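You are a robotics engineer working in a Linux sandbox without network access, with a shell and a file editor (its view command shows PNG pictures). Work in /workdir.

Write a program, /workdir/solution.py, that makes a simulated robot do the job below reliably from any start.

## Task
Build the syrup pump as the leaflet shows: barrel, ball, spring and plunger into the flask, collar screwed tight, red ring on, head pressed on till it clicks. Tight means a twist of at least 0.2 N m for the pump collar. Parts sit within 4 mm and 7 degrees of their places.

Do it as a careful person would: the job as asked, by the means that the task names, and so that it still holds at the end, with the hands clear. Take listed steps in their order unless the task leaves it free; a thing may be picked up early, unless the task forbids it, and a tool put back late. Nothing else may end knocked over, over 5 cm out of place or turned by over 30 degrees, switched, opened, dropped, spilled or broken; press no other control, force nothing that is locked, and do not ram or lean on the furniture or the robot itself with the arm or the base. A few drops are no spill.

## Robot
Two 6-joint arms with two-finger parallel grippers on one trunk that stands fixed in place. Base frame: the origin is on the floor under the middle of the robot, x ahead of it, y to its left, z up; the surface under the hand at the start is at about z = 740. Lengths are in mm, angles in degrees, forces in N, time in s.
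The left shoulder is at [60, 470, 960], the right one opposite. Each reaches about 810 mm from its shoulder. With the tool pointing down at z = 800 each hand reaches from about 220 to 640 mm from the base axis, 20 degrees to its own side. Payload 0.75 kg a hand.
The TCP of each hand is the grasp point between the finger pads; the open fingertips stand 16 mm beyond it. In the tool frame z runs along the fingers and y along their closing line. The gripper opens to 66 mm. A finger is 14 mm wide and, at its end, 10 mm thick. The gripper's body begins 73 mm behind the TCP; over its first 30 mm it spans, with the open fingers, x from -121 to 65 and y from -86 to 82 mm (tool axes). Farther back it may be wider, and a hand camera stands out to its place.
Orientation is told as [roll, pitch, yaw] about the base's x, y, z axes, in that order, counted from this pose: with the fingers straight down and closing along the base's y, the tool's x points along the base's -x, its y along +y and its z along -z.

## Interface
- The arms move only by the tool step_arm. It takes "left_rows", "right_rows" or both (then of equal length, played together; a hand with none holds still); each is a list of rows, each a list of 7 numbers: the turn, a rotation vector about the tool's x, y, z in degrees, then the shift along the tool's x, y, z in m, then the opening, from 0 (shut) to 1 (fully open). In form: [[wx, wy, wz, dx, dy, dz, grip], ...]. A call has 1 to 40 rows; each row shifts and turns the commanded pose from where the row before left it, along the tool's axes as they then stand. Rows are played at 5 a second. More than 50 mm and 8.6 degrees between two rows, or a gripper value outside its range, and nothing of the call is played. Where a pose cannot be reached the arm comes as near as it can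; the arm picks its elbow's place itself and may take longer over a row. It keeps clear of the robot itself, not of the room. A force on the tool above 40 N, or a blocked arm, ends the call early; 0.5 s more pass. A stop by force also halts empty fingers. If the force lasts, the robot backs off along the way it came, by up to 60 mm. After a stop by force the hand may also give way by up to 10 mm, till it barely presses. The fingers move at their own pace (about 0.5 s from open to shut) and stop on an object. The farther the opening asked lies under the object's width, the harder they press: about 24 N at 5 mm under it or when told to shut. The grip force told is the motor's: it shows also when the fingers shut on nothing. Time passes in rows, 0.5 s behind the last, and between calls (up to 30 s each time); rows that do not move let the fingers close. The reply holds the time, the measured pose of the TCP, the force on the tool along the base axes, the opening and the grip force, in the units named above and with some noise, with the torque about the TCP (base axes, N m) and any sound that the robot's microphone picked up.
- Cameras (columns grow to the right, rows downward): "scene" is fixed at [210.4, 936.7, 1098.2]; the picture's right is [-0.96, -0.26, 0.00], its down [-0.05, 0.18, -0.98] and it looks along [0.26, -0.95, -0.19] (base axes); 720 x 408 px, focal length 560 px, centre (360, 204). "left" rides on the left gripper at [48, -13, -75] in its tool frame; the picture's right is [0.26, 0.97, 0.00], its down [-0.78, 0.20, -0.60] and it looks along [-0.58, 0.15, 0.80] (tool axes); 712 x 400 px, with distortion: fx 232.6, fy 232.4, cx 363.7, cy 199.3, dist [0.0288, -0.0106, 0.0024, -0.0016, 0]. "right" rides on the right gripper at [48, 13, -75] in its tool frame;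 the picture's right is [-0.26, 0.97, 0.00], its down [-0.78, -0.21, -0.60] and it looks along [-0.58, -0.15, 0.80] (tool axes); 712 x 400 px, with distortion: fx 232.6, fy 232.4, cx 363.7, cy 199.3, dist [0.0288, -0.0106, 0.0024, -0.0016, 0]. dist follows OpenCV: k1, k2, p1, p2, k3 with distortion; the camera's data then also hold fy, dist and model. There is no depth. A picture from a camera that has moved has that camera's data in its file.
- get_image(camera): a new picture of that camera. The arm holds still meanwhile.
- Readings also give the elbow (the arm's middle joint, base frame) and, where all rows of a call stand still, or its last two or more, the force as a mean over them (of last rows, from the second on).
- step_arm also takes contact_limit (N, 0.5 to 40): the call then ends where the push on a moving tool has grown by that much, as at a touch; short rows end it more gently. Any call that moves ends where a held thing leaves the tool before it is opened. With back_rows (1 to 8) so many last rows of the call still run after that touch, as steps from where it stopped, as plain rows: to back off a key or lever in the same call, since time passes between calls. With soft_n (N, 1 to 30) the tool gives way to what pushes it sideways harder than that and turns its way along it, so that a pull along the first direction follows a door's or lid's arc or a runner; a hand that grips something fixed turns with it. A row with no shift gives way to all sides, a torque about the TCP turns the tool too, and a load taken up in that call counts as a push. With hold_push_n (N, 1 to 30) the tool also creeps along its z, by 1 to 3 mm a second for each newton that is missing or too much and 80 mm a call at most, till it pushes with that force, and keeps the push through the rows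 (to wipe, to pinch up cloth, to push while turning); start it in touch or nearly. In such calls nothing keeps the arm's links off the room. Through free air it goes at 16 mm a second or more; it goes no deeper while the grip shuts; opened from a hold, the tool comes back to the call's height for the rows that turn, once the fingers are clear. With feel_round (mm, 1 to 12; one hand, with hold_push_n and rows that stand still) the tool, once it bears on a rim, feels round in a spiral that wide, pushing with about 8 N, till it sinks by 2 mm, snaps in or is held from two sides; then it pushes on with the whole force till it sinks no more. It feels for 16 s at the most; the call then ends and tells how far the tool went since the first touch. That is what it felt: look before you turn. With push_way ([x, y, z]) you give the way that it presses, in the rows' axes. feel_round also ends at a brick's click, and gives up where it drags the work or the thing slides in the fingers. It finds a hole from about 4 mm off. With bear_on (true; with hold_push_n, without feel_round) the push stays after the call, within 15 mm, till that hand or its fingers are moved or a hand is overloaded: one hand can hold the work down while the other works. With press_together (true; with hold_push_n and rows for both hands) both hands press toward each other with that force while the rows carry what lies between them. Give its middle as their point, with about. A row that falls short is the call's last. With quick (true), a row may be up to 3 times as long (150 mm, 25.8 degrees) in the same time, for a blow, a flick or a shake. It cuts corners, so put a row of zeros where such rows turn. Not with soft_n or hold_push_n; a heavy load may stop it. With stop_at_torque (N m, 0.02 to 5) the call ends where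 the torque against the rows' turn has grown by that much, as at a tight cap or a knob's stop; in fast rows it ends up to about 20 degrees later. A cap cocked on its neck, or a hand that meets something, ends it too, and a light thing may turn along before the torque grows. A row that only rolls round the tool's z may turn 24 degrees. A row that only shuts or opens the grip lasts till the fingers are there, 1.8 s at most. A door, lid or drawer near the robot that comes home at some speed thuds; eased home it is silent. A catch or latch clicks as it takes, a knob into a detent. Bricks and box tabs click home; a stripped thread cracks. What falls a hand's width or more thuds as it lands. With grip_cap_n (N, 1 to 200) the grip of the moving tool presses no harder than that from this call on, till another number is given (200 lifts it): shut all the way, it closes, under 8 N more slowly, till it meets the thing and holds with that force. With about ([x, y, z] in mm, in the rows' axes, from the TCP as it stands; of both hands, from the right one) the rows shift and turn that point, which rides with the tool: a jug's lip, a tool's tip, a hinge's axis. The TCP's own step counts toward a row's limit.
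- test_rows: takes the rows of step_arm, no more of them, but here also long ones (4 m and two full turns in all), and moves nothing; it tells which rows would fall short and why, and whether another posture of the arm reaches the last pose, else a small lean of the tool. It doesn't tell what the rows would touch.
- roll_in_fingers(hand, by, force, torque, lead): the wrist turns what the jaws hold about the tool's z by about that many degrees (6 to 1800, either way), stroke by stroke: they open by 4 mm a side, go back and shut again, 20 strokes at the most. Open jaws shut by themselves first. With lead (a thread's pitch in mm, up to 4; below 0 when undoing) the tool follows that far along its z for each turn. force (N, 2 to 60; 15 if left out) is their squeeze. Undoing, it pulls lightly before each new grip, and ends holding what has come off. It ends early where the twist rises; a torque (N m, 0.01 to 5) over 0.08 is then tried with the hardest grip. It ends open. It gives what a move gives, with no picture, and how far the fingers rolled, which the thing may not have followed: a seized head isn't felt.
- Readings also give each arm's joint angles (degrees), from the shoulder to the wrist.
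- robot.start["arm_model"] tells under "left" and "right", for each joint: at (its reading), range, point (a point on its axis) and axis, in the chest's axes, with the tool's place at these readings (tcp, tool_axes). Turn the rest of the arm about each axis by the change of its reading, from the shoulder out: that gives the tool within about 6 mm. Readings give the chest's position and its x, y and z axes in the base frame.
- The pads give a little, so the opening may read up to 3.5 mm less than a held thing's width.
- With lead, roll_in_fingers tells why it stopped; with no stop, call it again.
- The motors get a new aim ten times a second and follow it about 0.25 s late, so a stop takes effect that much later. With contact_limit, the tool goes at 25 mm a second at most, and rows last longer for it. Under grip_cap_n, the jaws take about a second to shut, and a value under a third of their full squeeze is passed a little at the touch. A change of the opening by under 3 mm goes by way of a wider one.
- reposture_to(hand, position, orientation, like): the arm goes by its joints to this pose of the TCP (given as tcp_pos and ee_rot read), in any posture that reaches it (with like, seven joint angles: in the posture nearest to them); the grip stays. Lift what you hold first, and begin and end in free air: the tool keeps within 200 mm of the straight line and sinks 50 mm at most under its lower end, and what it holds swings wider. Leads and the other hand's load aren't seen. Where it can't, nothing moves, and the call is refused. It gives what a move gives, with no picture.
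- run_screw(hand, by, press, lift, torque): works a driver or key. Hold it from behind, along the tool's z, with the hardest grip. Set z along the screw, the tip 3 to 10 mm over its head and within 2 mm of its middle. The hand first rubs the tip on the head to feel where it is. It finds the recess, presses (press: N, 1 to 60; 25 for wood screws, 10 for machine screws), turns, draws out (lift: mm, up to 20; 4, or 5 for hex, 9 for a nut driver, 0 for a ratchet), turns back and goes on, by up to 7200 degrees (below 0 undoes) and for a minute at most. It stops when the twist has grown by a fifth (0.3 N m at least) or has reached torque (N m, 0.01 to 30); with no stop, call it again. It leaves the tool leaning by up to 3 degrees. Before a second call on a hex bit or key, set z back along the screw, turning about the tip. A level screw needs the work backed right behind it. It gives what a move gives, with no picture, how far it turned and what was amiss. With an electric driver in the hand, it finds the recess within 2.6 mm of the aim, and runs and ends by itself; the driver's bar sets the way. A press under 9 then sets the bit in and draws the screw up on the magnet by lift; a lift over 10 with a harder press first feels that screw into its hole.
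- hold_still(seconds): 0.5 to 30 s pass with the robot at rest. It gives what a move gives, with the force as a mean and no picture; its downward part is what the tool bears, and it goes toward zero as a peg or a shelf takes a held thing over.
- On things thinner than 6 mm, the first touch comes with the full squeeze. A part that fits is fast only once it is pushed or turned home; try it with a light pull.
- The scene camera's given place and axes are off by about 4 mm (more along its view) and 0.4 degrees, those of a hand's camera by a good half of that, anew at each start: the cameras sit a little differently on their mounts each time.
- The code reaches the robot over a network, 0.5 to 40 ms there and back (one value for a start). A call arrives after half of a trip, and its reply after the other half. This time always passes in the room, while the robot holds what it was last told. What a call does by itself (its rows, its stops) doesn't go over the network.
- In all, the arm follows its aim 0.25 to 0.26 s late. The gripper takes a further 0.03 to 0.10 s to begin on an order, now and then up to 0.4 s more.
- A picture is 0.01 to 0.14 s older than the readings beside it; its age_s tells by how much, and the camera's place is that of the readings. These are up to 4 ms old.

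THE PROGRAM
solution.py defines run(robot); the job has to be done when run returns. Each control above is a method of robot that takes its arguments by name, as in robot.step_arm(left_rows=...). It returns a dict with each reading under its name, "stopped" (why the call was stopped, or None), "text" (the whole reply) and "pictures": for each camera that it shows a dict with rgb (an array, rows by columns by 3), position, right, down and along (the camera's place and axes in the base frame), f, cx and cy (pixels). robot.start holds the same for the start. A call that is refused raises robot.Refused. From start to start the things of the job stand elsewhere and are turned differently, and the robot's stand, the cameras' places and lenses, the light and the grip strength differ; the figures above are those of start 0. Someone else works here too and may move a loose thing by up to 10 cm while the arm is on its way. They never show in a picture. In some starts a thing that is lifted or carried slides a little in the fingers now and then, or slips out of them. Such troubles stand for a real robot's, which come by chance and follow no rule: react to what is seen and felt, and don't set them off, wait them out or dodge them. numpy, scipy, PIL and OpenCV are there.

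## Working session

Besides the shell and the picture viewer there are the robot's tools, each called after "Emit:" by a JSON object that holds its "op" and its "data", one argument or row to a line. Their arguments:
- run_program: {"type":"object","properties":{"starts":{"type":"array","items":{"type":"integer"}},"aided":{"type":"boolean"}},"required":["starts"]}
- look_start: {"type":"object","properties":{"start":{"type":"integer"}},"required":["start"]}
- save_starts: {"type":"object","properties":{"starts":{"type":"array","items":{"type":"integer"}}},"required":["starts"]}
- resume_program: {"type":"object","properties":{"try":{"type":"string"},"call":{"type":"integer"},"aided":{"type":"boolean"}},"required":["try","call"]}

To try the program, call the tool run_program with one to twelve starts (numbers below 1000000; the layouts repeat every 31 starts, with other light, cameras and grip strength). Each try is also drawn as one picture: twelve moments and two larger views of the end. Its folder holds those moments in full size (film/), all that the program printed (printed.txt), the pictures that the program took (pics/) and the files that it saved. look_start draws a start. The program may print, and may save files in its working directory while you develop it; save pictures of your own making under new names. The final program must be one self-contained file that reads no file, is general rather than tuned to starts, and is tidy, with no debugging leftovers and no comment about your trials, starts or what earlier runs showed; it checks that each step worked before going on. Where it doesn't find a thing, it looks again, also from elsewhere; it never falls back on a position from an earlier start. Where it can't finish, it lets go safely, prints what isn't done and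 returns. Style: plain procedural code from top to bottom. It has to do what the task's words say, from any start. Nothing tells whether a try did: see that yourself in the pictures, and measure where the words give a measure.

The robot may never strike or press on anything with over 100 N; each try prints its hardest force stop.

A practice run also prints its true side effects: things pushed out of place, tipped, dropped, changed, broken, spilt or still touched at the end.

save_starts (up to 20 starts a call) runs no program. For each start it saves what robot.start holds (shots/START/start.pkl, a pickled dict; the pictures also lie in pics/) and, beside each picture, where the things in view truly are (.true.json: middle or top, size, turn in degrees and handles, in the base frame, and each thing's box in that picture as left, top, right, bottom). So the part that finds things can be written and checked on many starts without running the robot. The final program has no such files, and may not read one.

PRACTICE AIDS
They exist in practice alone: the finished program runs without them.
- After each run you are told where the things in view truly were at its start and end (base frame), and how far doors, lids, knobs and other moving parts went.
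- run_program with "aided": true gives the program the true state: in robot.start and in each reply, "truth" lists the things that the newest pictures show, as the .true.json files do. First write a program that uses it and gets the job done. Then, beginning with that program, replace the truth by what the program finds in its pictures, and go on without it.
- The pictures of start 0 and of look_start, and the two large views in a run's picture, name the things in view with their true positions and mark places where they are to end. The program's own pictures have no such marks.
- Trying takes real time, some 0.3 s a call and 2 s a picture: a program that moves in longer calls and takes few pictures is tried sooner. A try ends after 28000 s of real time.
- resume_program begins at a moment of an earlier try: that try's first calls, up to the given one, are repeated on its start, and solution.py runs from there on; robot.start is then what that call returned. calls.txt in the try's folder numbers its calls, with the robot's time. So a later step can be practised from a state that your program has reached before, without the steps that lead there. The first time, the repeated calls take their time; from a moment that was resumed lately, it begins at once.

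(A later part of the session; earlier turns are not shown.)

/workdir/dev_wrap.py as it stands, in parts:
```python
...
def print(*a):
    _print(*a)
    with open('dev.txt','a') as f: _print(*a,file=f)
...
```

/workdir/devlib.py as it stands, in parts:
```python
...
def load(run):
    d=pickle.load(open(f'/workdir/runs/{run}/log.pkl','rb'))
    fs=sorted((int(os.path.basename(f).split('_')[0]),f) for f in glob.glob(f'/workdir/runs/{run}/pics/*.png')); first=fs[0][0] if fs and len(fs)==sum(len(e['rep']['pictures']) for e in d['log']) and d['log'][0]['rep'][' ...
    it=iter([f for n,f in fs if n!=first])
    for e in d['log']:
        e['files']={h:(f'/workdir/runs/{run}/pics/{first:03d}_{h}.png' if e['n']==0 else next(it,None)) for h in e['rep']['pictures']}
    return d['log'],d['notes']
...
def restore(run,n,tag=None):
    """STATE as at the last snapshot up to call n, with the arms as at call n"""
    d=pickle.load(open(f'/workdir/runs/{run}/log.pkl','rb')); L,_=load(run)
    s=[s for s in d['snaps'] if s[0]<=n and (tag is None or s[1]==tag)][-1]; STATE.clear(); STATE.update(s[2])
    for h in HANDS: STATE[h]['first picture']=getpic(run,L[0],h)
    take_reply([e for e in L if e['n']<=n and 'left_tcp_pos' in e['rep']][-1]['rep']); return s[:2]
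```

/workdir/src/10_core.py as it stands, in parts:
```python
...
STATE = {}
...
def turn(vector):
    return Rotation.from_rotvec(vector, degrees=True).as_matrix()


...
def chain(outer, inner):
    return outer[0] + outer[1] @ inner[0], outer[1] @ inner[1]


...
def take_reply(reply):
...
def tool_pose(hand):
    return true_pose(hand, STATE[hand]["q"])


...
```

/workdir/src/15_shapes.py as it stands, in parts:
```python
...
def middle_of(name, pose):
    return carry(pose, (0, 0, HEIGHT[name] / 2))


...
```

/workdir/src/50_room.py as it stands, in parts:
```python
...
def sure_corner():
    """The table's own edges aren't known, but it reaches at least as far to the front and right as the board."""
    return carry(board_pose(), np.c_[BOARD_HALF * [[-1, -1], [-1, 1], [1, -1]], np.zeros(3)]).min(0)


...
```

Emit:
{"op": "run_program", "data": {
  "starts": [97,100,103,107,110,89,92,71,114,115,119,121],
  "aided": true
}}

```text
start 97: the program ran to its end; ended at 890 s after 596 calls; force stops 0; side effects: none; picture: runs/033_start97/film.png
truly, at the start (base frame, mm): syrup flask middle [401.0, 123.0, 815.0], turned -89.0 degrees; pump barrel middle [319.0, -207.0, 760.0], turned 60.0 degrees; valve ball middle [508.0, -146.0, 754.0], turned -78.0 degrees; pump spring middle [275.0, -289.0, 747.0], turned 0.0 degrees; pump plunger middle [480.0, -130.0, 785.0], turned -90.0 degrees; portion ring middle [303.0, -38.0, 754.0], turned -131.0 degrees; pump collar middle [405.0, -287.0, 754.0], turned -53.0 degrees; pump head middle [366.0, -121.0, 762.0], turned 124.0 degrees; pump parts board middle [375.0, -135.0, 766.0], turned -90.0 degrees; pump leaflet middle [647.0, 115.0, 873.0], turned -90.0 degrees
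truly, at the end (base frame, mm): syrup flask middle [400.0, 123.0, 815.0], turned -90.0 degrees; pump plunger middle [399.0, 123.0, 906.0], turned 139.0 degrees; portion ring middle [400.0, 124.0, 903.0], turned -118.0 degrees; pump collar middle [400.0, 123.0, 886.0], turned 178.0 degrees; pump head middle [380.0, 123.0, 945.0], turned -89.0 degrees; scrap tray middle [435.0, 710.0, 755.0], turned -90.0 degrees
the barrel is in place
the ball is in place
the spring is in place
the plunger is in place
the collar is in place
the ring is in place
the head is in place

start 100: the program ran to its end; ended at 722 s after 503 calls; force stops 0; side effects: none; picture: runs/033_start100/film.png
truly, at the start (base frame, mm): syrup flask middle [466.0, 240.0, 815.0], turned 113.0 degrees; pump barrel middle [509.0, -79.0, 760.0], turned 136.0 degrees; valve ball middle [294.0, -81.0, 754.0], turned 51.0 degrees; pump spring middle [248.0, -96.0, 747.0], turned -92.0 degrees; pump plunger middle [528.0, -26.0, 785.0], turned -90.0 degrees; portion ring middle [367.0, 173.0, 746.0], turned 98.0 degrees; pump collar middle [566.0, 63.0, 758.0], turned -27.0 degrees; pump head middle [399.0, 45.0, 762.0], turned 119.0 degrees; pump parts board middle [423.0, -32.0, 766.0], turned -90.0 degrees
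truly, at the end (base frame, mm): syrup flask middle [464.0, 240.0, 815.0], turned 111.0 degrees; pump plunger middle [464.0, 241.0, 906.0], turned -52.0 degrees; portion ring middle [464.0, 240.0, 903.0], turned 174.0 degrees; pump collar middle [464.0, 240.0, 886.0], turned -28.0 degrees; pump head middle [482.0, 249.0, 945.0], turned 113.0 degrees
the barrel is in place
the ball is in place
the spring is in place
the plunger is in place
the collar is in place
the ring is in place
the head is in place

start 103: the program ran to its end; ended at 697 s after 474 calls; force stops 0; side effects: none; picture: runs/033_start103/film.png
truly, at the start (base frame, mm): syrup flask middle [373.0, 272.0, 815.0], turned -18.0 degrees; pump barrel middle [430.0, -15.0, 760.0], turned 78.0 degrees; valve ball middle [366.0, -56.0, 754.0], turned 39.0 degrees; pump spring middle [247.0, -148.0, 747.0], turned 96.0 degrees; pump plunger middle [533.0, -30.0, 785.0], turned -87.0 degrees; portion ring middle [497.0, 270.0, 746.0], turned -132.0 degrees; pump collar middle [374.0, -185.0, 756.0], turned -56.0 degrees; pump head middle [537.0, 83.0, 762.0], turned 37.0 degrees; pump parts board middle [429.0, -40.0, 766.0], turned -87.0 degrees; pump leaflet middle [710.0, 230.0, 873.0], turned -90.0 degrees
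truly, at the end (base frame, mm): syrup flask middle [370.0, 272.0, 815.0], turned -22.0 degrees; pump plunger middle [369.0, 272.0, 906.0], turned -145.0 degrees; portion ring middle [370.0, 272.0, 903.0], turned -147.0 degrees; pump collar middle [370.0, 272.0, 886.0], turned -160.0 degrees; pump head middle [362.0, 254.0, 945.0], turned -22.0 degrees
the barrel is in place
the ball is in place
the spring is in place
the plunger is in place
the collar is in place
the ring is in place
the head is in place

start 107: the program ran to its end; ended at 736 s after 507 calls; force stops 0; side effects: none; picture: runs/033_start107/film.png
truly, at the start (base frame, mm): syrup flask middle [421.0, 276.0, 815.0], turned -176.0 degrees; pump barrel middle [644.0, -171.0, 752.0], turned -13.0 degrees; valve ball middle [294.0, -133.0, 754.0], turned 21.0 degrees; pump spring middle [318.0, -186.0, 747.0], turned 180.0 degrees; pump plunger middle [530.0, -30.0, 785.0], turned -90.0 degrees; portion ring middle [384.0, 63.0, 754.0], turned -105.0 degrees; pump collar middle [518.0, 172.0, 750.0], turned -16.0 degrees; pump head middle [520.0, -201.0, 754.0], turned 27.0 degrees; pump parts board middle [425.0, -35.0, 766.0], turned -90.0 degrees
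truly, at the end (base frame, mm): syrup flask middle [421.0, 276.0, 815.0], turned -177.0 degrees; portion ring middle [421.0, 276.0, 903.0], turned -81.0 degrees; pump collar middle [421.0, 276.0, 886.0], turned -16.0 degrees; pump head middle [420.0, 296.0, 945.0], turned -177.0 degrees
the barrel is in place
the ball is in place
the spring is in place
the plunger is in place
the collar is in place
the ring is in place
the head is in place

start 110: the program ran to its end; ended at 696 s after 493 calls; force stops 0; side effects: none; picture: runs/033_start110/film.png
truly, at the start (base frame, mm): syrup flask middle [434.0, 287.0, 815.0], turned -47.0 degrees; pump barrel middle [442.0, -216.0, 752.0], turned -104.0 degrees; valve ball middle [282.0, -33.0, 754.0], turned -117.0 degrees; pump spring middle [323.0, -192.0, 747.0], turned -11.0 degrees; pump plunger middle [530.0, -30.0, 785.0], turned -90.0 degrees; portion ring middle [362.0, 175.0, 746.0], turned -132.0 degrees; pump collar middle [553.0, 252.0, 750.0], turned -155.0 degrees; pump head middle [467.0, -37.0, 762.0], turned -36.0 degrees; pump parts board middle [425.0, -35.0, 766.0], turned -90.0 degrees; pump leaflet middle [719.0, 221.0, 873.0], turned -90.0 degrees
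truly, at the end (base frame, mm): syrup flask middle [434.0, 287.0, 815.0], turned -48.0 degrees; pump plunger middle [433.0, 287.0, 906.0], turned -135.0 degrees; portion ring middle [434.0, 287.0, 903.0], turned -81.0 degrees; pump collar middle [434.0, 287.0, 886.0], turned -135.0 degrees; pump head middle [419.0, 273.0, 945.0], turned -46.0 degrees
the barrel is in place
the ball is in place
the spring is in place
the plunger is in place
the collar is in place
the ring is in place
the head is in place

start 89: the program ran to its end; ended at 765 s after 522 calls; force stops 0; side effects: none; picture: runs/033_start89/film.png
truly, at the start (base frame, mm): syrup flask middle [367.0, 241.0, 815.0], turned 119.0 degrees; pump barrel middle [538.0, 106.0, 752.0], turned -24.0 degrees; valve ball middle [401.0, -269.0, 754.0], turned -44.0 degrees; pump spring middle [256.0, -269.0, 747.0], turned 88.0 degrees; pump plunger middle [539.0, -151.0, 785.0], turned -89.0 degrees; portion ring middle [431.0, 104.0, 746.0], turned 106.0 degrees; pump collar middle [590.0, -143.0, 758.0], turned 40.0 degrees; pump head middle [349.0, 101.0, 754.0], turned -53.0 degrees; pump parts board middle [434.0, -158.0, 766.0], turned -89.0 degrees; pump leaflet middle [720.0, 123.0, 873.0], turned -90.0 degrees
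truly, at the end (base frame, mm): syrup flask middle [365.0, 241.0, 815.0], turned 117.0 degrees; pump plunger middle [366.0, 241.0, 906.0], turned 62.0 degrees; portion ring middle [365.0, 241.0, 903.0], turned 131.0 degrees; pump collar middle [365.0, 241.0, 886.0], turned 103.0 degrees; pump head middle [384.0, 250.0, 944.0], turned 117.0 degrees; scrap tray middle [485.0, 710.0, 755.0], turned -90.0 degrees
the barrel is in place
the ball is in place
the spring is in place
the plunger is in place
the collar is in place
the ring is in place
the head is in place

start 92: the program ran to its end; ended at 391 s after 235 calls; force stops 0; side effects: pump barrel on the floor; picture: runs/033_start92/film.png
truly, at the start (base frame, mm): syrup flask middle [513.0, 212.0, 815.0], turned 180.0 degrees; pump barrel middle [485.0, 113.0, 752.0], turned 108.0 degrees; valve ball middle [495.0, -84.0, 754.0], turned 9.0 degrees; pump spring middle [465.0, -185.0, 763.0], turned -40.0 degrees; pump plunger middle [630.0, -80.0, 785.0], turned -90.0 degrees; portion ring middle [592.0, 222.0, 746.0], turned -125.0 degrees; pump collar middle [514.0, -9.0, 758.0], turned 108.0 degrees; pump head middle [491.0, -266.0, 754.0], turned 86.0 degrees; pump parts board middle [525.0, -85.0, 766.0], turned -90.0 degrees
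truly, at the end (base frame, mm): syrup flask middle [500.0, 300.0, 815.0], turned 176.0 degrees; pump barrel middle [214.0, 131.0, 44.0], turned 42.0 degrees; valve ball middle [495.0, -84.0, 754.0], turned 9.0 degrees; pump spring middle [465.0, -185.0, 763.0], turned -40.0 degrees; pump plunger middle [630.0, -80.0, 785.0], turned -90.0 degrees; portion ring middle [592.0, 222.0, 746.0], turned -125.0 degrees; pump collar middle [514.0, -9.0, 758.0], turned 108.0 degrees; pump head middle [491.0, -266.0, 754.0], turned 86.0 degrees
the left arm was stopped on its way: stopped in row 23 (left hand): the held thing left the tool; the commanded pose is now the measured one
the barrel has slipped out of the fingers
Not done: barrel, ball, spring, plunger, collar, ring, head, because the barrel is not to be found

start 71: the program ran to its end; ended at 930 s after 628 calls; force stops 0; side effects: none; picture: runs/033_start71/film.png
truly, at the start (base frame, mm): syrup flask middle [417.0, 118.0, 815.0], turned 75.0 degrees; pump barrel middle [551.0, -226.0, 760.0], turned 71.0 degrees; valve ball middle [304.0, -323.0, 746.0], turned 121.0 degrees; pump spring middle [409.0, -238.0, 763.0], turned -94.0 degrees; pump plunger middle [580.0, -180.0, 785.0], turned -90.0 degrees; portion ring middle [409.0, 28.0, 746.0], turned 157.0 degrees; pump collar middle [526.0, -102.0, 758.0], turned -80.0 degrees; pump head middle [709.0, -239.0, 754.0], turned 109.0 degrees; pump parts board middle [475.0, -185.0, 766.0], turned -90.0 degrees; pump leaflet middle [751.0, 59.0, 873.0], turned -90.0 degrees
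truly, at the end (base frame, mm): syrup flask middle [417.0, 118.0, 815.0], turned 74.0 degrees; pump plunger middle [417.0, 119.0, 906.0], turned 176.0 degrees; portion ring middle [418.0, 119.0, 903.0], turned 81.0 degrees; pump collar middle [417.0, 118.0, 886.0], turned -14.0 degrees; pump head middle [436.0, 113.0, 945.0], turned 74.0 degrees; scrap tray middle [535.0, 660.0, 755.0], turned -90.0 degrees
the barrel is in place
the ball is in place
the spring is in place
the plunger is in place
the collar is in place
the ring is in place
the head is in place

start 114: the program ran to its end; ended at 881 s after 577 calls; force stops 0; side effects: none; picture: runs/033_start114/film.png
truly, at the start (base frame, mm): syrup flask middle [375.0, 120.0, 815.0], turned 96.0 degrees; pump barrel middle [342.0, -365.0, 760.0], turned -52.0 degrees; valve ball middle [314.0, -201.0, 754.0], turned 140.0 degrees; pump spring middle [377.0, -297.0, 763.0], turned -51.0 degrees; pump plunger middle [516.0, -243.0, 785.0], turned -91.0 degrees; portion ring middle [371.0, -43.0, 746.0], turned 165.0 degrees; pump collar middle [667.0, -314.0, 750.0], turned -145.0 degrees; pump head middle [453.0, -2.0, 754.0], turned -75.0 degrees; pump parts board middle [411.0, -245.0, 766.0], turned -91.0 degrees
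truly, at the end (base frame, mm): syrup flask middle [374.0, 121.0, 815.0], turned 93.0 degrees; pump plunger middle [374.0, 121.0, 906.0], turned 145.0 degrees; portion ring middle [373.0, 121.0, 903.0], turned -179.0 degrees; pump collar middle [374.0, 121.0, 886.0], turned -104.0 degrees; pump head middle [394.0, 122.0, 944.0], turned 93.0 degrees; scrap tray middle [485.0, 610.0, 755.0], turned -90.0 degrees; pump parts board middle [411.0, -245.0, 766.0], turned -91.0 degrees
the barrel is in place
the ball is in place
the spring is in place
the plunger is in place
the collar is in place
the ring is in place
the head is in place

start 115: the program ran to its end; ended at 876 s after 595 calls; force stops 0; side effects: none; picture: runs/033_start115/film.png
truly, at the start (base frame, mm): syrup flask middle [393.0, 208.0, 815.0], turned 156.0 degrees; pump barrel middle [544.0, -181.0, 760.0], turned -101.0 degrees; valve ball middle [484.0, -261.0, 754.0], turned 21.0 degrees; pump spring middle [552.0, -94.0, 763.0], turned 148.0 degrees; pump plunger middle [517.0, -126.0, 785.0], turned -93.0 degrees; portion ring middle [360.0, -6.0, 754.0], turned -157.0 degrees; pump collar middle [461.0, -308.0, 750.0], turned 6.0 degrees; pump head middle [677.0, -151.0, 754.0], turned 1.0 degrees; pump parts board middle [411.0, -126.0, 766.0], turned -93.0 degrees; pump leaflet middle [703.0, 140.0, 873.0], turned -93.0 degrees
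truly, at the end (base frame, mm): syrup flask middle [392.0, 208.0, 815.0], turned 155.0 degrees; pump plunger middle [392.0, 209.0, 906.0], turned -2.0 degrees; portion ring middle [391.0, 209.0, 903.0], turned -138.0 degrees; pump collar middle [392.0, 208.0, 886.0], turned 16.0 degrees; pump head middle [400.0, 227.0, 945.0], turned 155.0 degrees
the barrel is in place
the ball is in place
the spring is in place
the plunger is in place
the collar is in place
the ring is in place
the head is in place

start 119: the program ran to its end; ended at 824 s after 570 calls; force stops 0; side effects: none; picture: runs/033_start119/film.png
truly, at the start (base frame, mm): syrup flask middle [407.0, 158.0, 815.0], turned -160.0 degrees; pump barrel middle [453.0, -82.0, 760.0], turned 131.0 degrees; valve ball middle [258.0, -161.0, 754.0], turned -25.0 degrees; pump spring middle [319.0, -176.0, 763.0], turned 148.0 degrees; pump plunger middle [480.0, -130.0, 785.0], turned -90.0 degrees; portion ring middle [317.0, -22.0, 754.0], turned 74.0 degrees; pump collar middle [418.0, 53.0, 750.0], turned 169.0 degrees; pump head middle [392.0, -231.0, 762.0], turned 102.0 degrees; pump parts board middle [375.0, -135.0, 766.0], turned -90.0 degrees; pump leaflet middle [654.0, 197.0, 873.0], turned -92.0 degrees
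truly, at the end (base frame, mm): syrup flask middle [407.0, 158.0, 815.0], turned -161.0 degrees; pump plunger middle [407.0, 159.0, 906.0], turned 66.0 degrees; portion ring middle [406.0, 159.0, 903.0], turned 98.0 degrees; pump collar middle [407.0, 158.0, 886.0], turned 169.0 degrees; pump head middle [401.0, 178.0, 945.0], turned -162.0 degrees; scrap tray middle [435.0, 710.0, 755.0], turned -90.0 degrees
the barrel is in place
the ball is in place
the spring is in place
the plunger is in place
the collar is in place
the ring is in place
the head is in place

start 121: the program ran to its end; ended at 839 s after 575 calls; force stops 0; side effects: none; picture: runs/033_start121/film.png
truly, at the start (base frame, mm): syrup flask middle [347.0, 151.0, 815.0], turned -157.0 degrees; pump barrel middle [383.0, -204.0, 760.0], turned 144.0 degrees; valve ball middle [335.0, -107.0, 754.0], turned -100.0 degrees; pump spring middle [486.0, -175.0, 763.0], turned -39.0 degrees; pump plunger middle [480.0, -130.0, 785.0], turned -90.0 degrees; portion ring middle [360.0, 35.0, 746.0], turned -18.0 degrees; pump collar middle [485.0, 115.0, 750.0], turned 116.0 degrees; pump head middle [402.0, -40.0, 762.0], turned 28.0 degrees; pump parts board middle [375.0, -135.0, 766.0], turned -90.0 degrees; pump leaflet middle [663.0, 197.0, 873.0], turned -92.0 degrees
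truly, at the end (base frame, mm): syrup flask middle [256.0, 123.0, 815.0], turned -153.0 degrees; portion ring middle [256.0, 123.0, 903.0], turned -15.0 degrees; pump collar middle [256.0, 123.0, 886.0], turned 99.0 degrees; pump head middle [247.0, 141.0, 945.0], turned -154.0 degrees; scrap tray middle [435.0, 710.0, 755.0], turned -90.0 degrees
the left arm was stopped on its way: stopped in row 8 (left hand): the held thing left the tool; the commanded pose is now the measured one
the barrel has slipped out of the fingers
the flask was not where it had been
the barrel is in place
the ball is in place
the spring is in place
the plunger is in place
the collar is in place
the ring is in place
the head is in place
```

```bash
cd /workdir; cut -c1-220 runs/033_start92/dev.txt | head -50; echo; cut -c1-220 runs/033_start121/dev.txt | head -40; cat tmp/calls.py
```

```text
[50 63s] found {'flask': [512.0, 215.0, 815.0], 'ring': [590.0, 226.0, 747.0], 'ball': [496.0, -81.0, 754.0], 'collar': [514.0, -5.0, 758.0], 'head': [475.0, -264.0, 755.0], 'barrel': [485.0, 116.0, 752.0], 'plunger': [6
[50 63s] == add barrel
[55 104s] sight barrel moved [ 0.26 -0.64 -0.19] ax [0.97 0.23 0.07] like 0.46
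[55 104s] grip left cost 11.5 gap 13.8 pinch (48, 8) tilt 10
[62 116s] load barrel like 0.30 d [ 0.07 -0.1  -1.27] lean 96.2>95.5 y -0.4 w 6.8 <err [-0.3  2.5  1.5] tilt 86/86>
[62 116s] took barrel [('left', 6.8, 24.7)]
[62 116s] put down left
[65 127s] load barrel like 0.43 d [ 0.16  0.15 -0.41] lean 95.5>95.1 y -0.4 w 6.8 <err [-1.2  1.6  1.9] tilt 86/87>
[68 131s] let go barrel held at [0.05 0.04 0.95] F [1.7, -3.1, 0.1]
[75 141s] sight barrel moved [ 0.43 -0.07  0.5 ] ax [0.18 0.98 0.07] like 0.45
[75 141s] grip left cost 3.1 gap 18.0 pinch (108, 23.5) tilt 20
[82 151s] settle left [-1.34  0.4   2.6 ]
[86 155s] load barrel like 0.32 d [ 0.42 -0.04 -1.22] lean 105.9>105.9 y 0.0 w 22.7 <err [-0.6  1.4  1.3] tilt 86/86>
[86 155s] took barrel [('left', 22.7, 25.4)]
[86 155s] put on barrel lean 106 angle 30 end 61
[88 162s] !! step_arm None stopped in row 23 (left hand): the held thing left the tool; the commanded pose is now the measured one
the left arm was stopped on its way: stopped in row 23 (left hand): the held thing left the tool; the commanded pose is now the measured one
[88 162s] regain
the barrel has slipped out of the fingers
[89 163s] !! step_arm thud None
[89 163s] search barrel
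Not done: barrel, ball, spring, plunger, collar, ring, head, because the barrel is not to be found
[231 381s] regain
[235 391s] END cpu 70

[50 63s] found {'flask': [340.0, 152.0, 815.0], 'ring': [354.0, 36.0, 747.0], 'ball': [330.0, -106.0, 754.0], 'collar': [478.0, 118.0, 750.0], 'head': [388.0, -20.0, 763.0], 'barrel': [380.0, -202.0, 760.0], 'plunger': [
[50 63s] == add barrel
[55 98s] sight barrel moved [0.29 1.23 1.66] ax [0.58 0.81 0.07] like 0.58
[55 98s] grip right cost 6.1 gap 30.0 pinch (108, 23.5) tilt 0
[63 110s] load barrel like 0.47 d [ 0.45  0.06 -0.74] lean -86.2>-85.3 y 0.2 w 22.3 <err [-3.4  2.3  2.1] tilt 85/86>
[63 110s] took barrel [('right', 22.3, 30.1)]
[63 110s] put down right
[66 117s] load barrel like 0.41 d [ 0.02  0.04 -0.05] lean -85.3>-85.4 y 0.1 w 22.3 <err [-5.2  2.6  2.6] tilt 87/87>
[69 122s] let go barrel held at [-0.83  1.    2.73] F [-1.3, -2.3, -0.4]
[77 139s] sight barrel moved [ 0.11 -4.42 -1.3 ] ax [ 0.93 -0.36  0.06] like 0.49
[77 139s] grip left cost 3.6 gap 13.6 pinch (108, 23.5) tilt 8
[81 147s] settle left [ 0.12 -0.41  3.27]
[85 151s] load barrel like 0.51 d [-0.49  0.03 -0.09] lean 86.6>86.9 y 0.9 w 22.5 <err [-3.9 -0.8 -1.2] tilt 87/86>
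[85 151s] took barrel [('left', 22.5, 29.8)]
[85 151s] put on barrel lean 87 angle 30 end 55
[87 155s] !! step_arm None stopped in row 8 (left hand): the held thing left the tool; the commanded pose is now the measured one
the left arm was stopped on its way: stopped in row 8 (left hand): the held thing left the tool; the commanded pose is now the measured one
[87 155s] regain
the barrel has slipped out of the fingers
[88 156s] search barrel
[102 174s]   -> [295.22  -3.92 759.86] ax[ 0.98 -0.18  0.06]
[109 193s] sight barrel moved [-0.01 -0.06 -0.75] ax [ 0.98 -0.18  0.05] like 0.47
[109 193s] grip left cost 1.7 gap 14.8 pinch (108, 23.5) tilt 0
[113 201s] settle left [0.01 0.2  3.33]
[118 207s] load barrel like 0.49 d [-0.04  0.08 -0.01] lean 87.1>87.2 y 0.3 w 21.9 <err [-3.9 -0.9 -0.5] tilt 87/87>
[118 207s] took barrel [('left', 21.9, 29.8)]
[118 207s] put on barrel lean 87 angle 240 end 53
[124 219s] load barrel like 0.52 d [-0.12  0.03 -0.13] lean 87.2>87.0 y -0.0 w 21.9 <err [-4.9 -1.9  0.8] tilt 0/0>
[124 219s] pump False d [0. 0. 0.] like 0.06 
the flask was not where it had been
[161 276s] regain
[162 281s] put on barrel lean 87 angle 225 end 53
[166 286s] load barrel like 0.61 d [-0.29 -0.08  0.34] lean 87.0>81.7 y -0.2 w 22.1 <err [-4.1 -1.8  0.9] tilt 5/5>
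[166 286s] pump True d [ 0.48 -1.7  -0.13] like 0.61 
[181 307s] load barrel like 0.42 d [-3.89 -0.25  0.87] lean 81.7>81.9 y 0.4 w 22.1 <err [-4.2 -3.6  0.3] tilt 1/1>
[181 307s] let go barrel held at [ 1.3  -0.41 33.44] F [-2.1, 1.0, 4.0]
[189 315s] pump True d [ 0.64  0.27 -0.48] like 0.44 
[189 315s] on pump barrel True at [-1.81 -1.96 15.53] tilt 1.0 yaw 0.0 like 0.64 <true d[-1.  0.] low 15.0 tilt 0 relyaw 31>
the barrel is in place
[189 315s] == add ball
from devlib import *
run=sys.argv[1]; L,N=load(run); a=int(sys.argv[2]) if len(sys.argv)>2 else 0; b=int(sys.argv[3]) if len(sys.argv)>3 else 10**6; nm=sys.argv[4].split(',') if len(sys.argv)>4 else []
for e in L:
    r=e['rep']
    if not a<=e['n']<=b or 'left_tcp_pos' not in r: continue
    h='right' if 'right_rows' in e['kw'] or e['kw'].get('hand')=='right' or e['kw'].get('camera')=='right' else 'left'
    txt=' | '.join(l for l in r['text'].split('\n') if not l.startswith(('left_','right_','chest','time','left joints','right joints')))[:200]
    T={t['name'].split()[-1]:t for t in r.get('truth') or []}
    print(e['n'],e['name'][:6],h[0],len(e['kw'].get(h+'_rows',[])),'t%.0f'%r['time'],np.array(r[h+'_tcp_pos']),np.delete(r[h+'_joint angles'],2),'w',r[h+'_grip_width'],'F',r[h+'_ft_force'],[(n,T[n]['centre'],T[n]['tilt']) for n in nm if n in T] or '',txt if e['name']!='get_image' else '')
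```

```bash
cd /workdir && ./py tmp/calls.py 033_start92 83 92 barrel,flask | cut -c1-330; cat > tmp/sl.py <<'EOF'
import sys; sys.path.insert(0,'/workdir')
from devlib import *
for run,n in (('033_start92',88),('033_start121',87)):
    L,_=load(run); restore(run,n,'put barrel'); a=STATE['left']
    for e in L:
        if n-2<=e['n']<=n and e['name']=='step_arm':
            c=e['cal']['left']; prev=L[e['n']-1]['rep']; take_reply(prev); p,ax=tool_pose('left'); print(run,e['n'],len(e['kw']['left_rows']))
            for k,r in enumerate(e['kw']['left_rows']):
                p=p+ax@np.array(r[3:6])*1000; ax=ax@turn(r[:3]); b=chain((p,ax),a['in_hand'])
                print('  ',k+1,p.round(),'barrel mid',middle_of('barrel',b).round(),'axis',b[1][:,2].round(2),'step %.0f %.1f'%(1000*np.linalg.norm(r[3:6]),np.linalg.norm(r[:3])))
    print(sure_corner())
EOF
./py tmp/sl.py; grep -h -c "held thing left" runs/0[23]*/dev.txt | tr '\n' ' '; grep "held thing left" runs/0[23]*/dev.txt | grep '!!' | cut -c1-120
```

```text
83 step_a l 4 t152 [402.6 166.  762. ] [ 49.1  44.9  82.4 -19.3  65.7 -40.5] w 39.8 F [-2.8, 2.1, 1.3] [('barrel', [395.0, 139.0, 752.0], 86), ('flask', [500.0, 300.0, 815.0], 0)] 
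84 step_a l 2 t153 [402.6 166.  761.5] [ 49.1  45.1  82.2 -19.3  65.8 -40.4] w 22.7 F [-3.8, 4.0, 1.1] [('barrel', [395.0, 138.0, 752.0], 86), ('flask', [500.0, 300.0, 815.0], 0)] 
85 step_a l 6 t155 [401.6 166.7 782.9] [ 49.1  42.6  82.2 -18.8  68.6 -41.3] w 22.7 F [1.8, -2.8, -2.9] [('barrel', [394.0, 139.0, 773.0], 86), ('flask', [500.0, 300.0, 815.0], 0)] 
87 repost l 0 t156 [401.8 166.  783. ] [ 49.1  42.6  82.2 -18.7  68.3 -41.3] w 22.7 F [1.7, -1.9, -1.6] [('barrel', [394.0, 138.0, 773.0], 86), ('flask', [500.0, 300.0, 815.0], 0)] 
88 step_a l 24 t162 [ 477.6  202.  1000.3] [ 56.4  34.7  93.5 -92.7  92.5 -46.5] w 0.0 F [-1.8, 1.0, -1.5] [('barrel', [367.0, 131.0, 752.0], 86), ('flask', [500.0, 300.0, 815.0], 0)] stopped in row 23 (left hand): the held thing left the tool; the commanded pose is now the measured one
89 step_a l 2 t163 [ 478.2  202.3 1001.1] [ 56.3  34.7  93.2 -92.5  92.5 -46.5] w 13.7 F [1.2, -2.4, -1.6] [('barrel', [214.0, 130.0, 45.0], 117), ('flask', [500.0, 300.0, 815.0], 0)] heard: thud
90 step_a l 2 t164 [ 478.2  202.3 1001.2] [ 56.3  34.7  93.2 -92.5  92.5 -46.5] w 66.0 F [0.2, -1.6, -1.0] [('barrel', [214.0, 130.0, 45.0], 117), ('flask', [500.0, 300.0, 815.0], 0)] 
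91 repost l 0 t165 [ 478.2  202.5 1001. ] [ 56.3  34.6  93.2 -92.4  92.5 -46.4] w 66.0 F [0.5, -0.5, -0.8] [('barrel', [214.0, 130.0, 45.0], 117), ('flask', [500.0, 300.0, 815.0], 0)] 
92 step_a l 23 t170 [553.9 196.8 914.4] [  29.6   47.6   43.3   -1.9   88.3 -148.3] w 66.0 F [-8.5, 3.8, -1.0] [('barrel', [214.0, 130.0, 45.0], 117), ('flask', [500.0, 300.0, 815.0], 0)] 
033_start92 88 24
   1 [404. 167. 800.] barrel mid [399. 134. 791.] axis [0.18 0.98 0.05] step 18 2.3
   2 [410. 162. 820.] barrel mid [404. 129. 812.] axis [0.17 0.98 0.02] step 21 2.5
   3 [414. 157. 840.] barrel mid [409. 125. 834.] axis [ 0.17  0.98 -0.01] step 21 2.5
   4 [418. 154. 861.] barrel mid [413. 121. 855.] axis [ 0.17  0.98 -0.04] step 21 2.5
   5 [422. 151. 882.] barrel mid [417. 118. 877.] axis [ 0.17  0.98 -0.06] step 21 2.5
   6 [423. 150. 892.] barrel mid [419. 116. 888.] axis [ 0.17  0.98 -0.08] step 11 1.2
   7 [424. 149. 896.] barrel mid [419. 116. 892.] axis [ 0.17  0.98 -0.08] step 4 0.5
   8 [422. 159. 881.] barrel mid [416. 127. 874.] axis [ 0.21  0.98 -0.  ] step 18 5.2
   9 [428. 174. 882.] barrel mid [421. 142. 872.] axis [0.25 0.96 0.11] step 16 6.9
   10 [434. 187. 885.] barrel mid [426. 157. 871.] axis [0.29 0.93 0.21] step 15 6.8
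   11 [441. 199. 890.] barrel mid [432. 171. 872.] axis [0.32 0.89 0.32] step 14 6.8
   12 [448. 209. 896.] barrel mid [439. 183. 876.] axis [0.34 0.84 0.42] step 14 6.8
   13 [455. 217. 905.] barrel mid [446. 194. 882.] axis [0.35 0.78 0.52] step 14 6.8
   14 [462. 223. 915.] barrel mid [453. 202. 889.] axis [0.36 0.71 0.61] step 13 6.7
   15 [468. 227. 926.] barrel mid [460. 209. 898.] axis [0.35 0.63 0.69] step 13 6.7
   16 [474. 228. 938.] barrel mid [467. 213. 908.] axis [0.34 0.55 0.76] step 13 6.6
   17 [479. 227. 951.] barrel mid [473. 215. 919.] axis [0.31 0.47 0.83] step 14 6.6
   18 [483. 224. 964.] barrel mid [478. 215. 932.] axis [0.28 0.39 0.88] step 14 6.6
   19 [485. 219. 978.] barrel mid [483. 212. 944.] axis [0.24 0.3  0.92] step 15 6.5
   20 [486. 212. 991.] barrel mid [486. 208. 958.] axis [0.18 0.22 0.96] step 15 6.5
   21 [ 486.  203. 1005.] barrel mid [487. 201. 971.] axis [0.13 0.14 0.98] step 16 6.4
   22 [ 483.  192. 1018.] barrel mid [487. 193. 984.] axis [0.06 0.07 1.  ] step 17 6.4
   23 [ 481.  186. 1024.] barrel mid [487. 188. 991.] axis [0.03 0.03 1.  ] step 9 3.2
   24 [ 480.  184. 1026.] barrel mid [486. 186. 993.] axis [0.01 0.02 1.  ] step 4 1.3
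[ 363.75 -219.22  748.  ]
033_start121 87 24
   1 [318. -50. 805.] barrel mid [284. -38. 795.] axis [ 0.93 -0.36  0.07] step 14 2.9
   2 [319. -34. 815.] barrel mid [286. -22. 803.] axis [ 0.94 -0.32  0.09] step 19 5.7
   3 [322. -17. 826.] barrel mid [288.  -7. 813.] axis [ 0.95 -0.27  0.13] step 20 5.8
   4 [325.  -1. 838.] barrel mid [291.   9. 823.] axis [ 0.96 -0.23  0.18] step 21 5.9
   5 [329.  16. 851.] barrel mid [296.  24. 835.] axis [ 0.95 -0.19  0.24] step 21 6.0
   6 [332.  31. 866.] barrel mid [301.  39. 848.] axis [ 0.94 -0.15  0.31] step 22 6.1
   7 [337.  47. 883.] barrel mid [306.  53. 861.] axis [ 0.91 -0.12  0.39] step 23 6.2
   8 [341.  62. 900.] barrel mid [312.  67. 876.] axis [ 0.88 -0.09  0.47] step 23 6.4
   9 [345.  76. 919.] barrel mid [319.  81. 892.] axis [ 0.83 -0.05  0.55] step 24 6.5
   10 [349.  90. 938.] barrel mid [325.  94. 909.] axis [ 0.77 -0.03  0.64] step 24 6.6
   11 [352. 102. 959.] barrel mid [331. 106. 927.] axis [0.69 0.   0.72] step 24 6.7
   12 [354. 115. 980.] barrel mid [338. 117. 946.] axis [0.61 0.03 0.79] step 25 6.9
   13 [ 356.  126. 1002.] barrel mid [343. 127. 966.] axis [0.51 0.06 0.86] step 25 7.0
   14 [ 357.  137. 1024.] barrel mid [349. 137. 987.] axis [0.4  0.09 0.91] step 25 7.2
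   15 [ 357.  147. 1046.] barrel mid [ 353.  146. 1009.] axis [0.28 0.12 0.95] step 25 7.3
   16 [ 355.  156. 1069.] barrel mid [ 356.  154. 1031.] axis [0.16 0.16 0.97] step 24 7.5
   17 [ 352.  165. 1091.] barrel mid [ 358.  161. 1054.] axis [0.04 0.2  0.98] step 24 7.6
   18 [ 350.  169. 1102.] barrel mid [ 358.  165. 1066.] axis [-0.02  0.22  0.97] step 12 3.9
   19 [ 350.  171. 1107.] barrel mid [ 358.  166. 1071.] axis [-0.05  0.23  0.97] step 5 1.6
   20 [ 349.  167. 1089.] barrel mid [ 357.  164. 1053.] axis [-0.03  0.18  0.98] step 18 3.1
   21 [ 348.  167. 1069.] barrel mid [ 356.  166. 1033.] axis [-0.02  0.12  0.99] step 20 3.7
   22 [ 346.  167. 1050.] barrel mid [ 353.  169. 1013.] axis [-0.    0.06  1.  ] step 20 3.7
   23 [ 345.  168. 1040.] barrel mid [ 352.  170. 1003.] axis [0.   0.03 1.  ] step 10 1.9
   24 [ 345.  168. 1036.] barrel mid [352. 171. 999.] axis [0.01 0.01 1.  ] step 4 0.7
[ 209.19 -269.74  748.  ]
0 0 0 0 0 0 0 0 0 0 0 0 0 0 0 0 0 0 0 0 0 0 0 2 0 0 0 0 0 0 0 2 0 0 2 0 runs/032_start92/dev.txt:[86 159s] !! step_arm None stopped in row 8 (left hand): the held thing left the tool; the comm
runs/033_start121/dev.txt:[87 155s] !! step_arm None stopped in row 8 (left hand): the held thing left the tool; the com
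runs/033_start92/dev.txt:[88 162s] !! step_arm None stopped in row 23 (left hand): the held thing left the tool; the com
```

View /workdir/runs/033_start92/film.png

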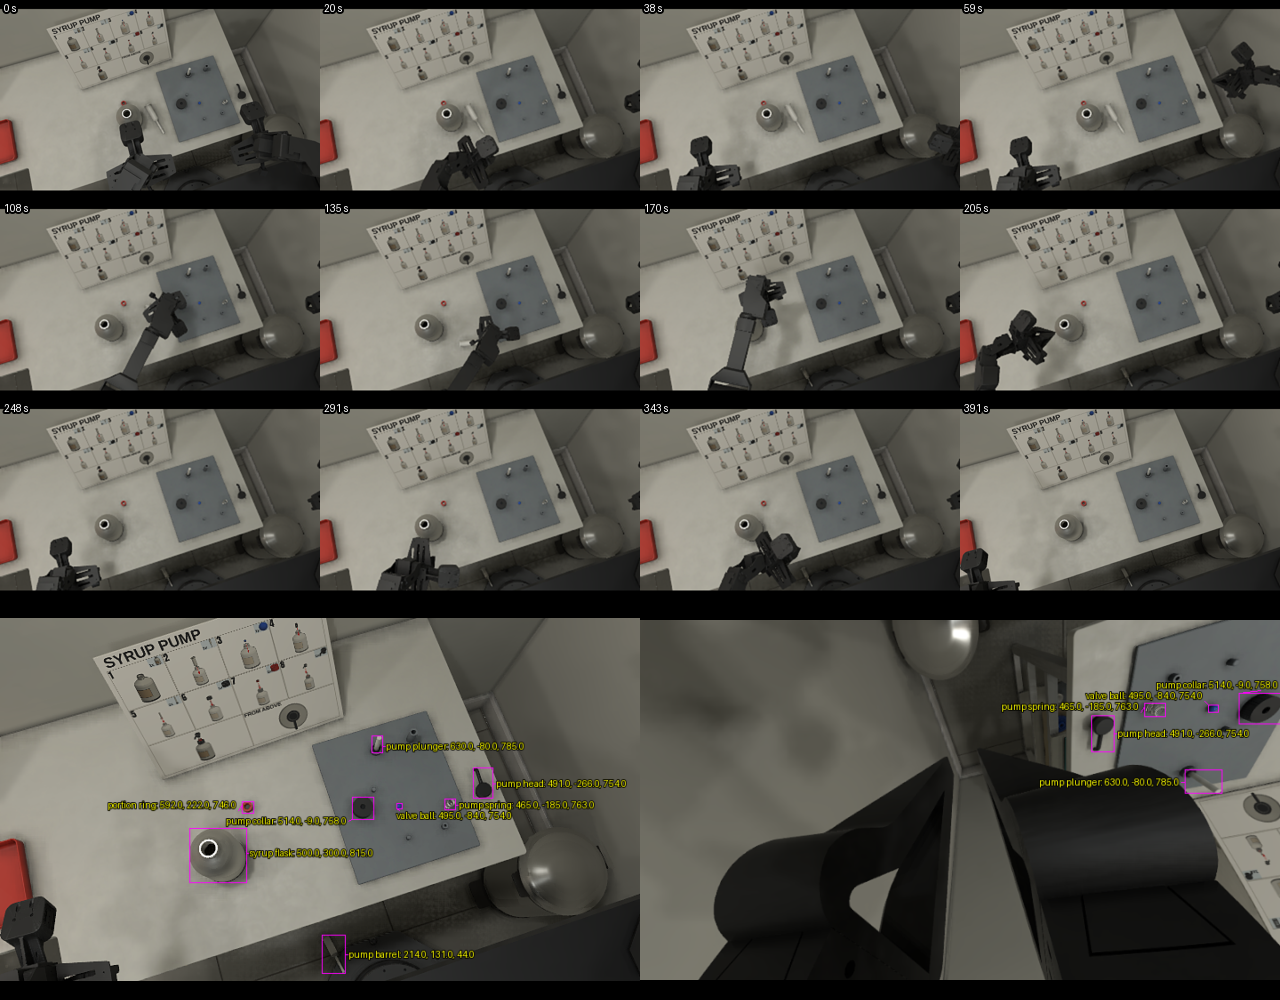

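```bash
cd /workdir && for s in 97 100 103 107 110 89; do echo "== $s"; sed -n '/add spring/,/add plunger/p' runs/033_start$s/dev.txt | grep -v "regain\|^.*pump True" | cut -c1-170; done
```

```text
== 97
[164 274s] == add spring
[170 287s] sight spring moved [ 0.69  1.04 -4.99] ax [-0.06 -1.    0.  ] like 0.34
[170 287s] grip right cost 20.7 gap 5.2 pinch (22, 15.2) tilt 35
[176 300s] sight spring moved [-1.19 -0.91  0.48] ax [-0.04 -1.    0.  ] like 0.29
[176 300s] grip right cost 18.9 gap 4.4 pinch (22, 15.2) tilt 35
[184 312s] settle left [-0.04 -1.01 -3.32]
[188 317s] load spring like 0.35 d [2.08 0.02 1.  ] lean 124.9>124.9 y 0.0 w 14.5 <err [-2.7 -0.1  0.1] tilt 90/90>
[188 317s] took spring [('right', 14.5, 24.4)]
[188 317s] put down right
[190 325s] load spring like 0.45 d [ 0.13 -0.05  2.  ] lean -55.1>-55.1 y 0.0 w 14.5 <err [-0.9  1.   3.1] tilt 0/179>
[193 329s] let go spring held at [0.79 2.38 2.66] F [0.3, -0.2, -0.1]
[203 348s] sight spring moved [ 2.76 -2.96  0.  ] ax [0. 0. 1.] like 0.45
[203 348s] grip left cost 0.4 gap 15.6 pinch (22, 15.2) tilt 0
[211 359s] load spring like 0.39 d [-1.06  0.   -0.  ] lean 0.0>0.0 y -0.0 w 14.5 <err [ 1.9 -4.4 -0.4] tilt 0/180>
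[211 359s] took spring [('left', 14.5, 23.8)]
[211 359s] put on spring lean 0 angle 120 end 143
[215 364s] load spring like 0.50 d [-0.1   0.08 -0.  ] lean 0.0>0.0 y -0.0 w 14.5 <err [ 2.7 -5.7 -1.9] tilt 0/180>
[227 375s] load spring like 0.49 d [ 0.02 -0.02  0.  ] lean 0.0>0.0 y -0.0 w 14.5 <err [ 2.2 -5.1 -1.1] tilt 0/180>
[227 375s] let go spring held at [-0.46 -0.01 44.27] F [0.3, -1.2, 0.7]
[233 382s] bore [0.82 0.2 ]
[233 382s] in bore spring True <true d[0. 1.] low 99.0 tilt 180 relyaw 82>
the spring is in place
[233 382s] == add plunger
== 100
[147 232s] == add spring
[153 242s] sight spring moved [-4.41  2.26  0.  ] ax [ 1.   -0.05  0.  ] like 0.26
[153 242s] grip right cost 14.6 gap 15.4 pinch (8, 15.2) tilt 35
[162 254s] settle left [-0.14  0.13 -4.35]
[165 257s] load spring like 0.24 d [-0.03 -0.   -0.  ] lean -54.3>-54.3 y -0.0 w 14.3 <err [ 0.6  3.6 -1.4] tilt 90/90>
[165 257s] took spring [('right', 14.3, 32.9)]
[165 257s] put down right
[167 264s] load spring like 0.40 d [-2.09 -0.01 -1.  ] lean -54.3>-54.3 y -0.0 w 14.3 <err [0.4 8.5 3.3] tilt 0/180>
[168 266s] settle left [1.17 0.66 1.14]
[170 269s] let go spring held at [0.59 1.78 3.47] F [1.4, 1.6, -0.7]
[179 285s] sight spring moved [ 2.71 -4.06  0.  ] ax [0. 0. 1.] like 0.60
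[179 285s] grip left cost 0.1 gap 23.4 pinch (22, 15.2) tilt 0
[187 296s] load spring like 0.37 d [ 0.11 -0.04  0.  ] lean 0.1>0.1 y -0.0 w 14.5 <err [ 1.7  2.5 -0.7] tilt 0/180>
[187 296s] took spring [('left', 14.5, 33.3)]
[187 296s] put on spring lean 0 angle 150 end 143
[191 303s] load spring like 0.39 d [-1.07 -0.09 -0.  ] lean 0.1>0.1 y -0.0 w 14.5 <err [-0.6  3.4 -0.8] tilt 0/180>
[196 309s] load spring like 0.40 d [-0.   -0.04  0.  ] lean 0.1>0.1 y 0.0 w 14.5 <err [-0.3  3.1  0.1] tilt 0/180>
[196 309s] let go spring held at [-0.2  -0.77 44.4 ] F [3.5, -1.7, 1.7]
[202 316s] bore [0.6  0.17]
[202 316s] in bore spring True <true d[-1. -1.] low 99.0 tilt 180 relyaw -27>
the spring is in place
[202 316s] == add plunger
== 103
[113 196s] == add spring
[119 205s] sight spring moved [-0.33  0.59  0.01] ax [-0.99 -0.15 -0.  ] like 0.25
[119 205s] grip right cost 15.4 gap 11.2 pinch (22, 15.2) tilt 35
[127 214s] settle left [-1.12 -0.78 -2.34]
[130 217s] load spring like 0.37 d [ 0.85 -0.    2.  ] lean 125.1>125.1 y -0.0 w 14.2 <err [ 5.6  2.8 -1.4] tilt 90/91>
[130 217s] took spring [('right', 14.2, 28.9)]
[130 217s] put down right
[133 226s] load spring like 0.47 d [-0.19 -0.05 -0.  ] lean -54.9>-54.9 y -0.0 w 14.2 <err [4.8 6.4 1.9] tilt 1/179>
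[136 230s] let go spring held at [1.48 1.24 2.36] F [0.8, 1.8, 0.1]
[145 246s] sight spring moved [ 2.31 -3.31  0.  ] ax [-0.  0.  1.] like 0.48
[145 246s] grip left cost 0.1 gap 30.0 pinch (22, 15.2) tilt 0
[149 254s] settle left [ 1.05 -0.85  1.22]
[152 257s] load spring like 0.38 d [ 1.02 -0.09  1.  ] lean 0.4>0.4 y 0.0 w 13.9 <err [ 5.7  2.  -1.7] tilt 0/179>
[152 257s] took spring [('left', 13.9, 29.1)]
[152 257s] put on spring lean 0 angle 150 end 143
[156 265s] load spring like 0.49 d [-0.76 -0.01  0.  ] lean 0.4>0.4 y 0.0 w 13.9 <err [ 4.3  0.8 -0.7] tilt 0/179>
[162 271s] load spring like 0.50 d [0.09 0.06 0.  ] lean 0.4>0.4 y 0.0 w 13.9 <err [ 4.4  0.8 -0.3] tilt 0/179>
[162 271s] let go spring held at [-0.55  0.15 44.22] F [0.0, -1.0, 2.4]
[168 278s] bore [0.9  0.22]
[168 278s] in bore spring True <true d[0. 0.] low 99.0 tilt 180 relyaw -118>
the spring is in place
[168 278s] == add plunger
== 107
[140 227s] == add spring
[147 238s] sight spring moved [ 0.66  0.74 -0.  ] ax [-0.01 -1.   -0.  ] like 0.30
[147 238s] grip right cost 14.9 gap 14.5 pinch (22, 15.2) tilt 35
[155 248s] settle left [-1.95 -0.14 -3.29]
[158 251s] load spring like 0.40 d [ 1.11 -0.08  2.  ] lean -54.3>-54.3 y 0.0 w 13.8 <err [ 4.5  4.5 -2.8] tilt 90/89>
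[158 251s] took spring [('right', 13.8, 29.9)]
[158 251s] put down right
[160 262s] load spring like 0.53 d [-1.01 -0.12  0.  ] lean -54.3>-54.3 y 0.0 w 13.8 <err [-1.4  6.   1.2] tilt 0/0>
[163 266s] let go spring held at [0.04 1.07 1.47] F [-1.1, -1.6, 0.1]
[172 282s] sight spring moved [ 4.06 -2.98  0.  ] ax [-0.  0.  1.] like 0.55
[172 282s] grip left cost 0.1 gap 28.1 pinch (22, 15.2) tilt 0
[179 292s] load spring like 0.34 d [ 0.06 -0.04  0.  ] lean -0.2>-0.2 y -0.0 w 14.0 <err [ 2.   2.5 -1.4] tilt 0/0>
[179 292s] took spring [('left', 14.0, 29.6)]
[179 292s] put on spring lean -0 angle 330 end 143
[184 301s] load spring like 0.45 d [-1.11  0.07 -0.  ] lean -0.2>-0.2 y -0.0 w 14.0 <err [ 1.9  2.5 -1.3] tilt 0/0>
[190 308s] load spring like 0.36 d [0.11 0.1  0.  ] lean -0.2>-0.2 y -0.0 w 14.0 <err [ 0.8  2.6 -1. ] tilt 0/0>
[190 308s] let go spring held at [-1.03  0.62 43.43] F [1.9, -0.5, 1.3]
[195 314s] bore [0.92 0.21]
[195 314s] in bore spring True <true d[0. 1.] low 99.0 tilt 0 relyaw -69>
the spring is in place
[195 314s] == add plunger
== 110
[138 228s] == add spring
[145 239s] sight spring moved [1.41 6.04 0.  ] ax [-0.17 -0.99 -0.  ] like 0.29
[145 239s] grip right cost 15.8 gap 11.6 pinch (22, 15.2) tilt 40
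[148 244s] settle left [-0.81 -1.23 -0.3 ]
[153 248s] settle left [-0.11 -1.11 -3.07]
[157 253s] load spring like 0.49 d [-2.81 -0.   -1.  ] lean -49.4>-49.4 y 0.0 w 14.4 <err [ 4.9  0.4 -1.1] tilt 90/90>
[157 253s] took spring [('right', 14.4, 29.1)]
[157 253s] put down right
[159 262s] load spring like 0.50 d [ 0.23 -0.02  0.  ] lean -49.4>-49.4 y 0.0 w 14.1 <err [2.9 0.8 0.5] tilt 0/1>
[160 264s] settle left [-1.34  0.37 -0.53]
[163 268s] let go spring held at [0.32 1.24 0.2 ] F [4.0, 3.8, -1.0]
[172 284s] sight spring moved [ 2.79 -1.87  0.  ] ax [-0.  0.  1.] like 0.48
[172 284s] grip left cost 0.1 gap 30.0 pinch (22, 15.2) tilt 0
[182 297s] load spring like 0.38 d [ 1.07 -0.11  0.  ] lean 0.0>0.0 y -0.0 w 13.8 <err [ 5.5 -2.1 -0.1] tilt 0/0>
[182 297s] took spring [('left', 13.8, 28.9)]
[182 297s] put on spring lean 0 angle 150 end 141
[187 302s] load spring like 0.45 d [-1.24  0.03 -0.  ] lean 0.0>0.0 y 0.0 w 13.8 <err [ 6.6 -3.1 -0.1] tilt 0/0>
[193 309s] load spring like 0.32 d [0.05 0.02 0.  ] lean 0.0>0.0 y -0.0 w 13.8 <err [ 6.6 -2.7  0.4] tilt 0/0>
[193 309s] let go spring held at [-0.53  0.09 41.74] F [3.8, -1.9, -0.2]
[198 315s] bore [0.92 0.22]
[198 315s] in bore spring True <true d[1. 0.] low 99.0 tilt 0 relyaw -15>
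the spring is in place
[198 315s] == add plunger
== 89
[136 218s] == add spring
[143 227s] sight spring moved [ 0.96 -0.38  0.  ] ax [-0.99  0.17 -0.  ] like 0.26
[143 227s] grip right cost 14.3 gap 13.7 pinch (22, 15.2) tilt 35
[147 234s] settle left [-0.84 -1.04 -1.37]
[150 236s] load spring like 0.41 d [-2.1   0.02 -1.  ] lean 125.0>125.0 y -0.0 w 13.8 <err [-1.5 -3.1 -0.1] tilt 90/91>
[150 236s] took spring [('right', 13.8, 33.1)]
[150 236s] put down right
[152 245s] load spring like 0.56 d [ 0.03 -0.02  0.  ] lean -55.0>-55.0 y -0.0 w 13.8 <err [ 1.5 -4.5  3.3] tilt 1/179>
[155 250s] let go spring held at [0.38 0.95 3.15] F [-2.7, -1.4, 0.3]
[165 266s] sight spring moved [0.87 0.79 0.  ] ax [-0.  0.  1.] like 0.47
[165 266s] grip left cost 1.5 gap 30.0 pinch (22, 15.2) tilt 10
[173 277s] load spring like 0.46 d [0.17 0.06 0.  ] lean -9.8>-9.8 y 0.0 w 14.2 <err [ 2.3 -5.6 -1.8] tilt 0/180>
[173 277s] took spring [('left', 14.2, 32.7)]
[173 277s] put on spring lean -10 angle 330 end 143
[177 284s] load spring like 0.51 d [0.1  0.07 0.  ] lean -9.8>-9.8 y 0.0 w 14.2 <err [ 6.8 -5.9 -1.3] tilt 0/180>
[182 290s] load spring like 0.40 d [ 0.05 -0.    0.  ] lean -9.8>-9.8 y -0.0 w 14.2 <err [ 7.7 -6.  -0.8] tilt 0/180>
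[182 290s] let go spring held at [-0.72  0.   42.92] F [2.2, -2.1, 0.6]
[188 297s] bore [0.94 0.22]
[188 297s] in bore spring True <true d[-1.  0.] low 99.0 tilt 180 relyaw 138>
the spring is in place
[188 297s] == add plunger
```

```bash
cd /workdir && for d in runs/033_*; do echo "== $d"; grep "stroke twist" $d/dev.txt | tail -1 | cut -c1-250; grep "stroke twist" $d/dev.txt | wc -l; done
```

```text
== runs/033_start100
[400 557s] stroke twist 0.48 tq -5 1 10 12 8 8 11 8 7 6 10 10 46 60 -4 grip 33.4
3
== runs/033_start103
[371 548s] stroke twist 0.51 tq 5 4 15 9 7 15 13 15 14 13 13 13 27 41 63 1 grip 29.5
3
== runs/033_start107
[378 546s] stroke twist 0.33999999999999997 tq -8 3 10 15 9 10 15 12 12 15 12 14 42 44 38 2 grip 30.6
3
== runs/033_start110
[394 553s] stroke twist 0.43 tq -3 4 13 11 10 10 12 12 6 9 37 27 51 2 grip 29.7
3
== runs/033_start114
[468 702s] stroke twist 0.61 tq 0 -1 11 6 6 10 10 11 11 6 9 10 7 17 71 9 grip 30.6
3
== runs/033_start115
[462 676s] stroke twist 0.36 tq 3 -1 11 8 5 7 11 12 10 9 9 10 45 6 grip 24.7
3
== runs/033_start119
[440 634s] stroke twist 0.48 tq 3 2 11 16 9 13 10 10 10 16 8 10 41 58 -2 grip 32.7
3
== runs/033_start121
[480 701s] stroke twist 0.53 tq -4 5 9 15 12 13 9 11 9 15 8 10 44 65 1 grip 30.5
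3
== runs/033_start71
[488 706s] stroke twist 0.52 tq 3 -2 10 9 8 10 7 10 9 14 10 8 43 62 -7 grip 33.3
3
== runs/033_start89
[414 600s] stroke twist 0.47000000000000003 tq -1 -1 12 9 10 9 4 12 8 15 35 35 55 -1 grip 33.6
3
== runs/033_start92
0
== runs/033_start97
[477 710s] stroke twist 0.45000000000000007 tq 2 8 5 5 9 9 11 8 6 9 10 5 30 44 55 1 grip 24.3
3
```

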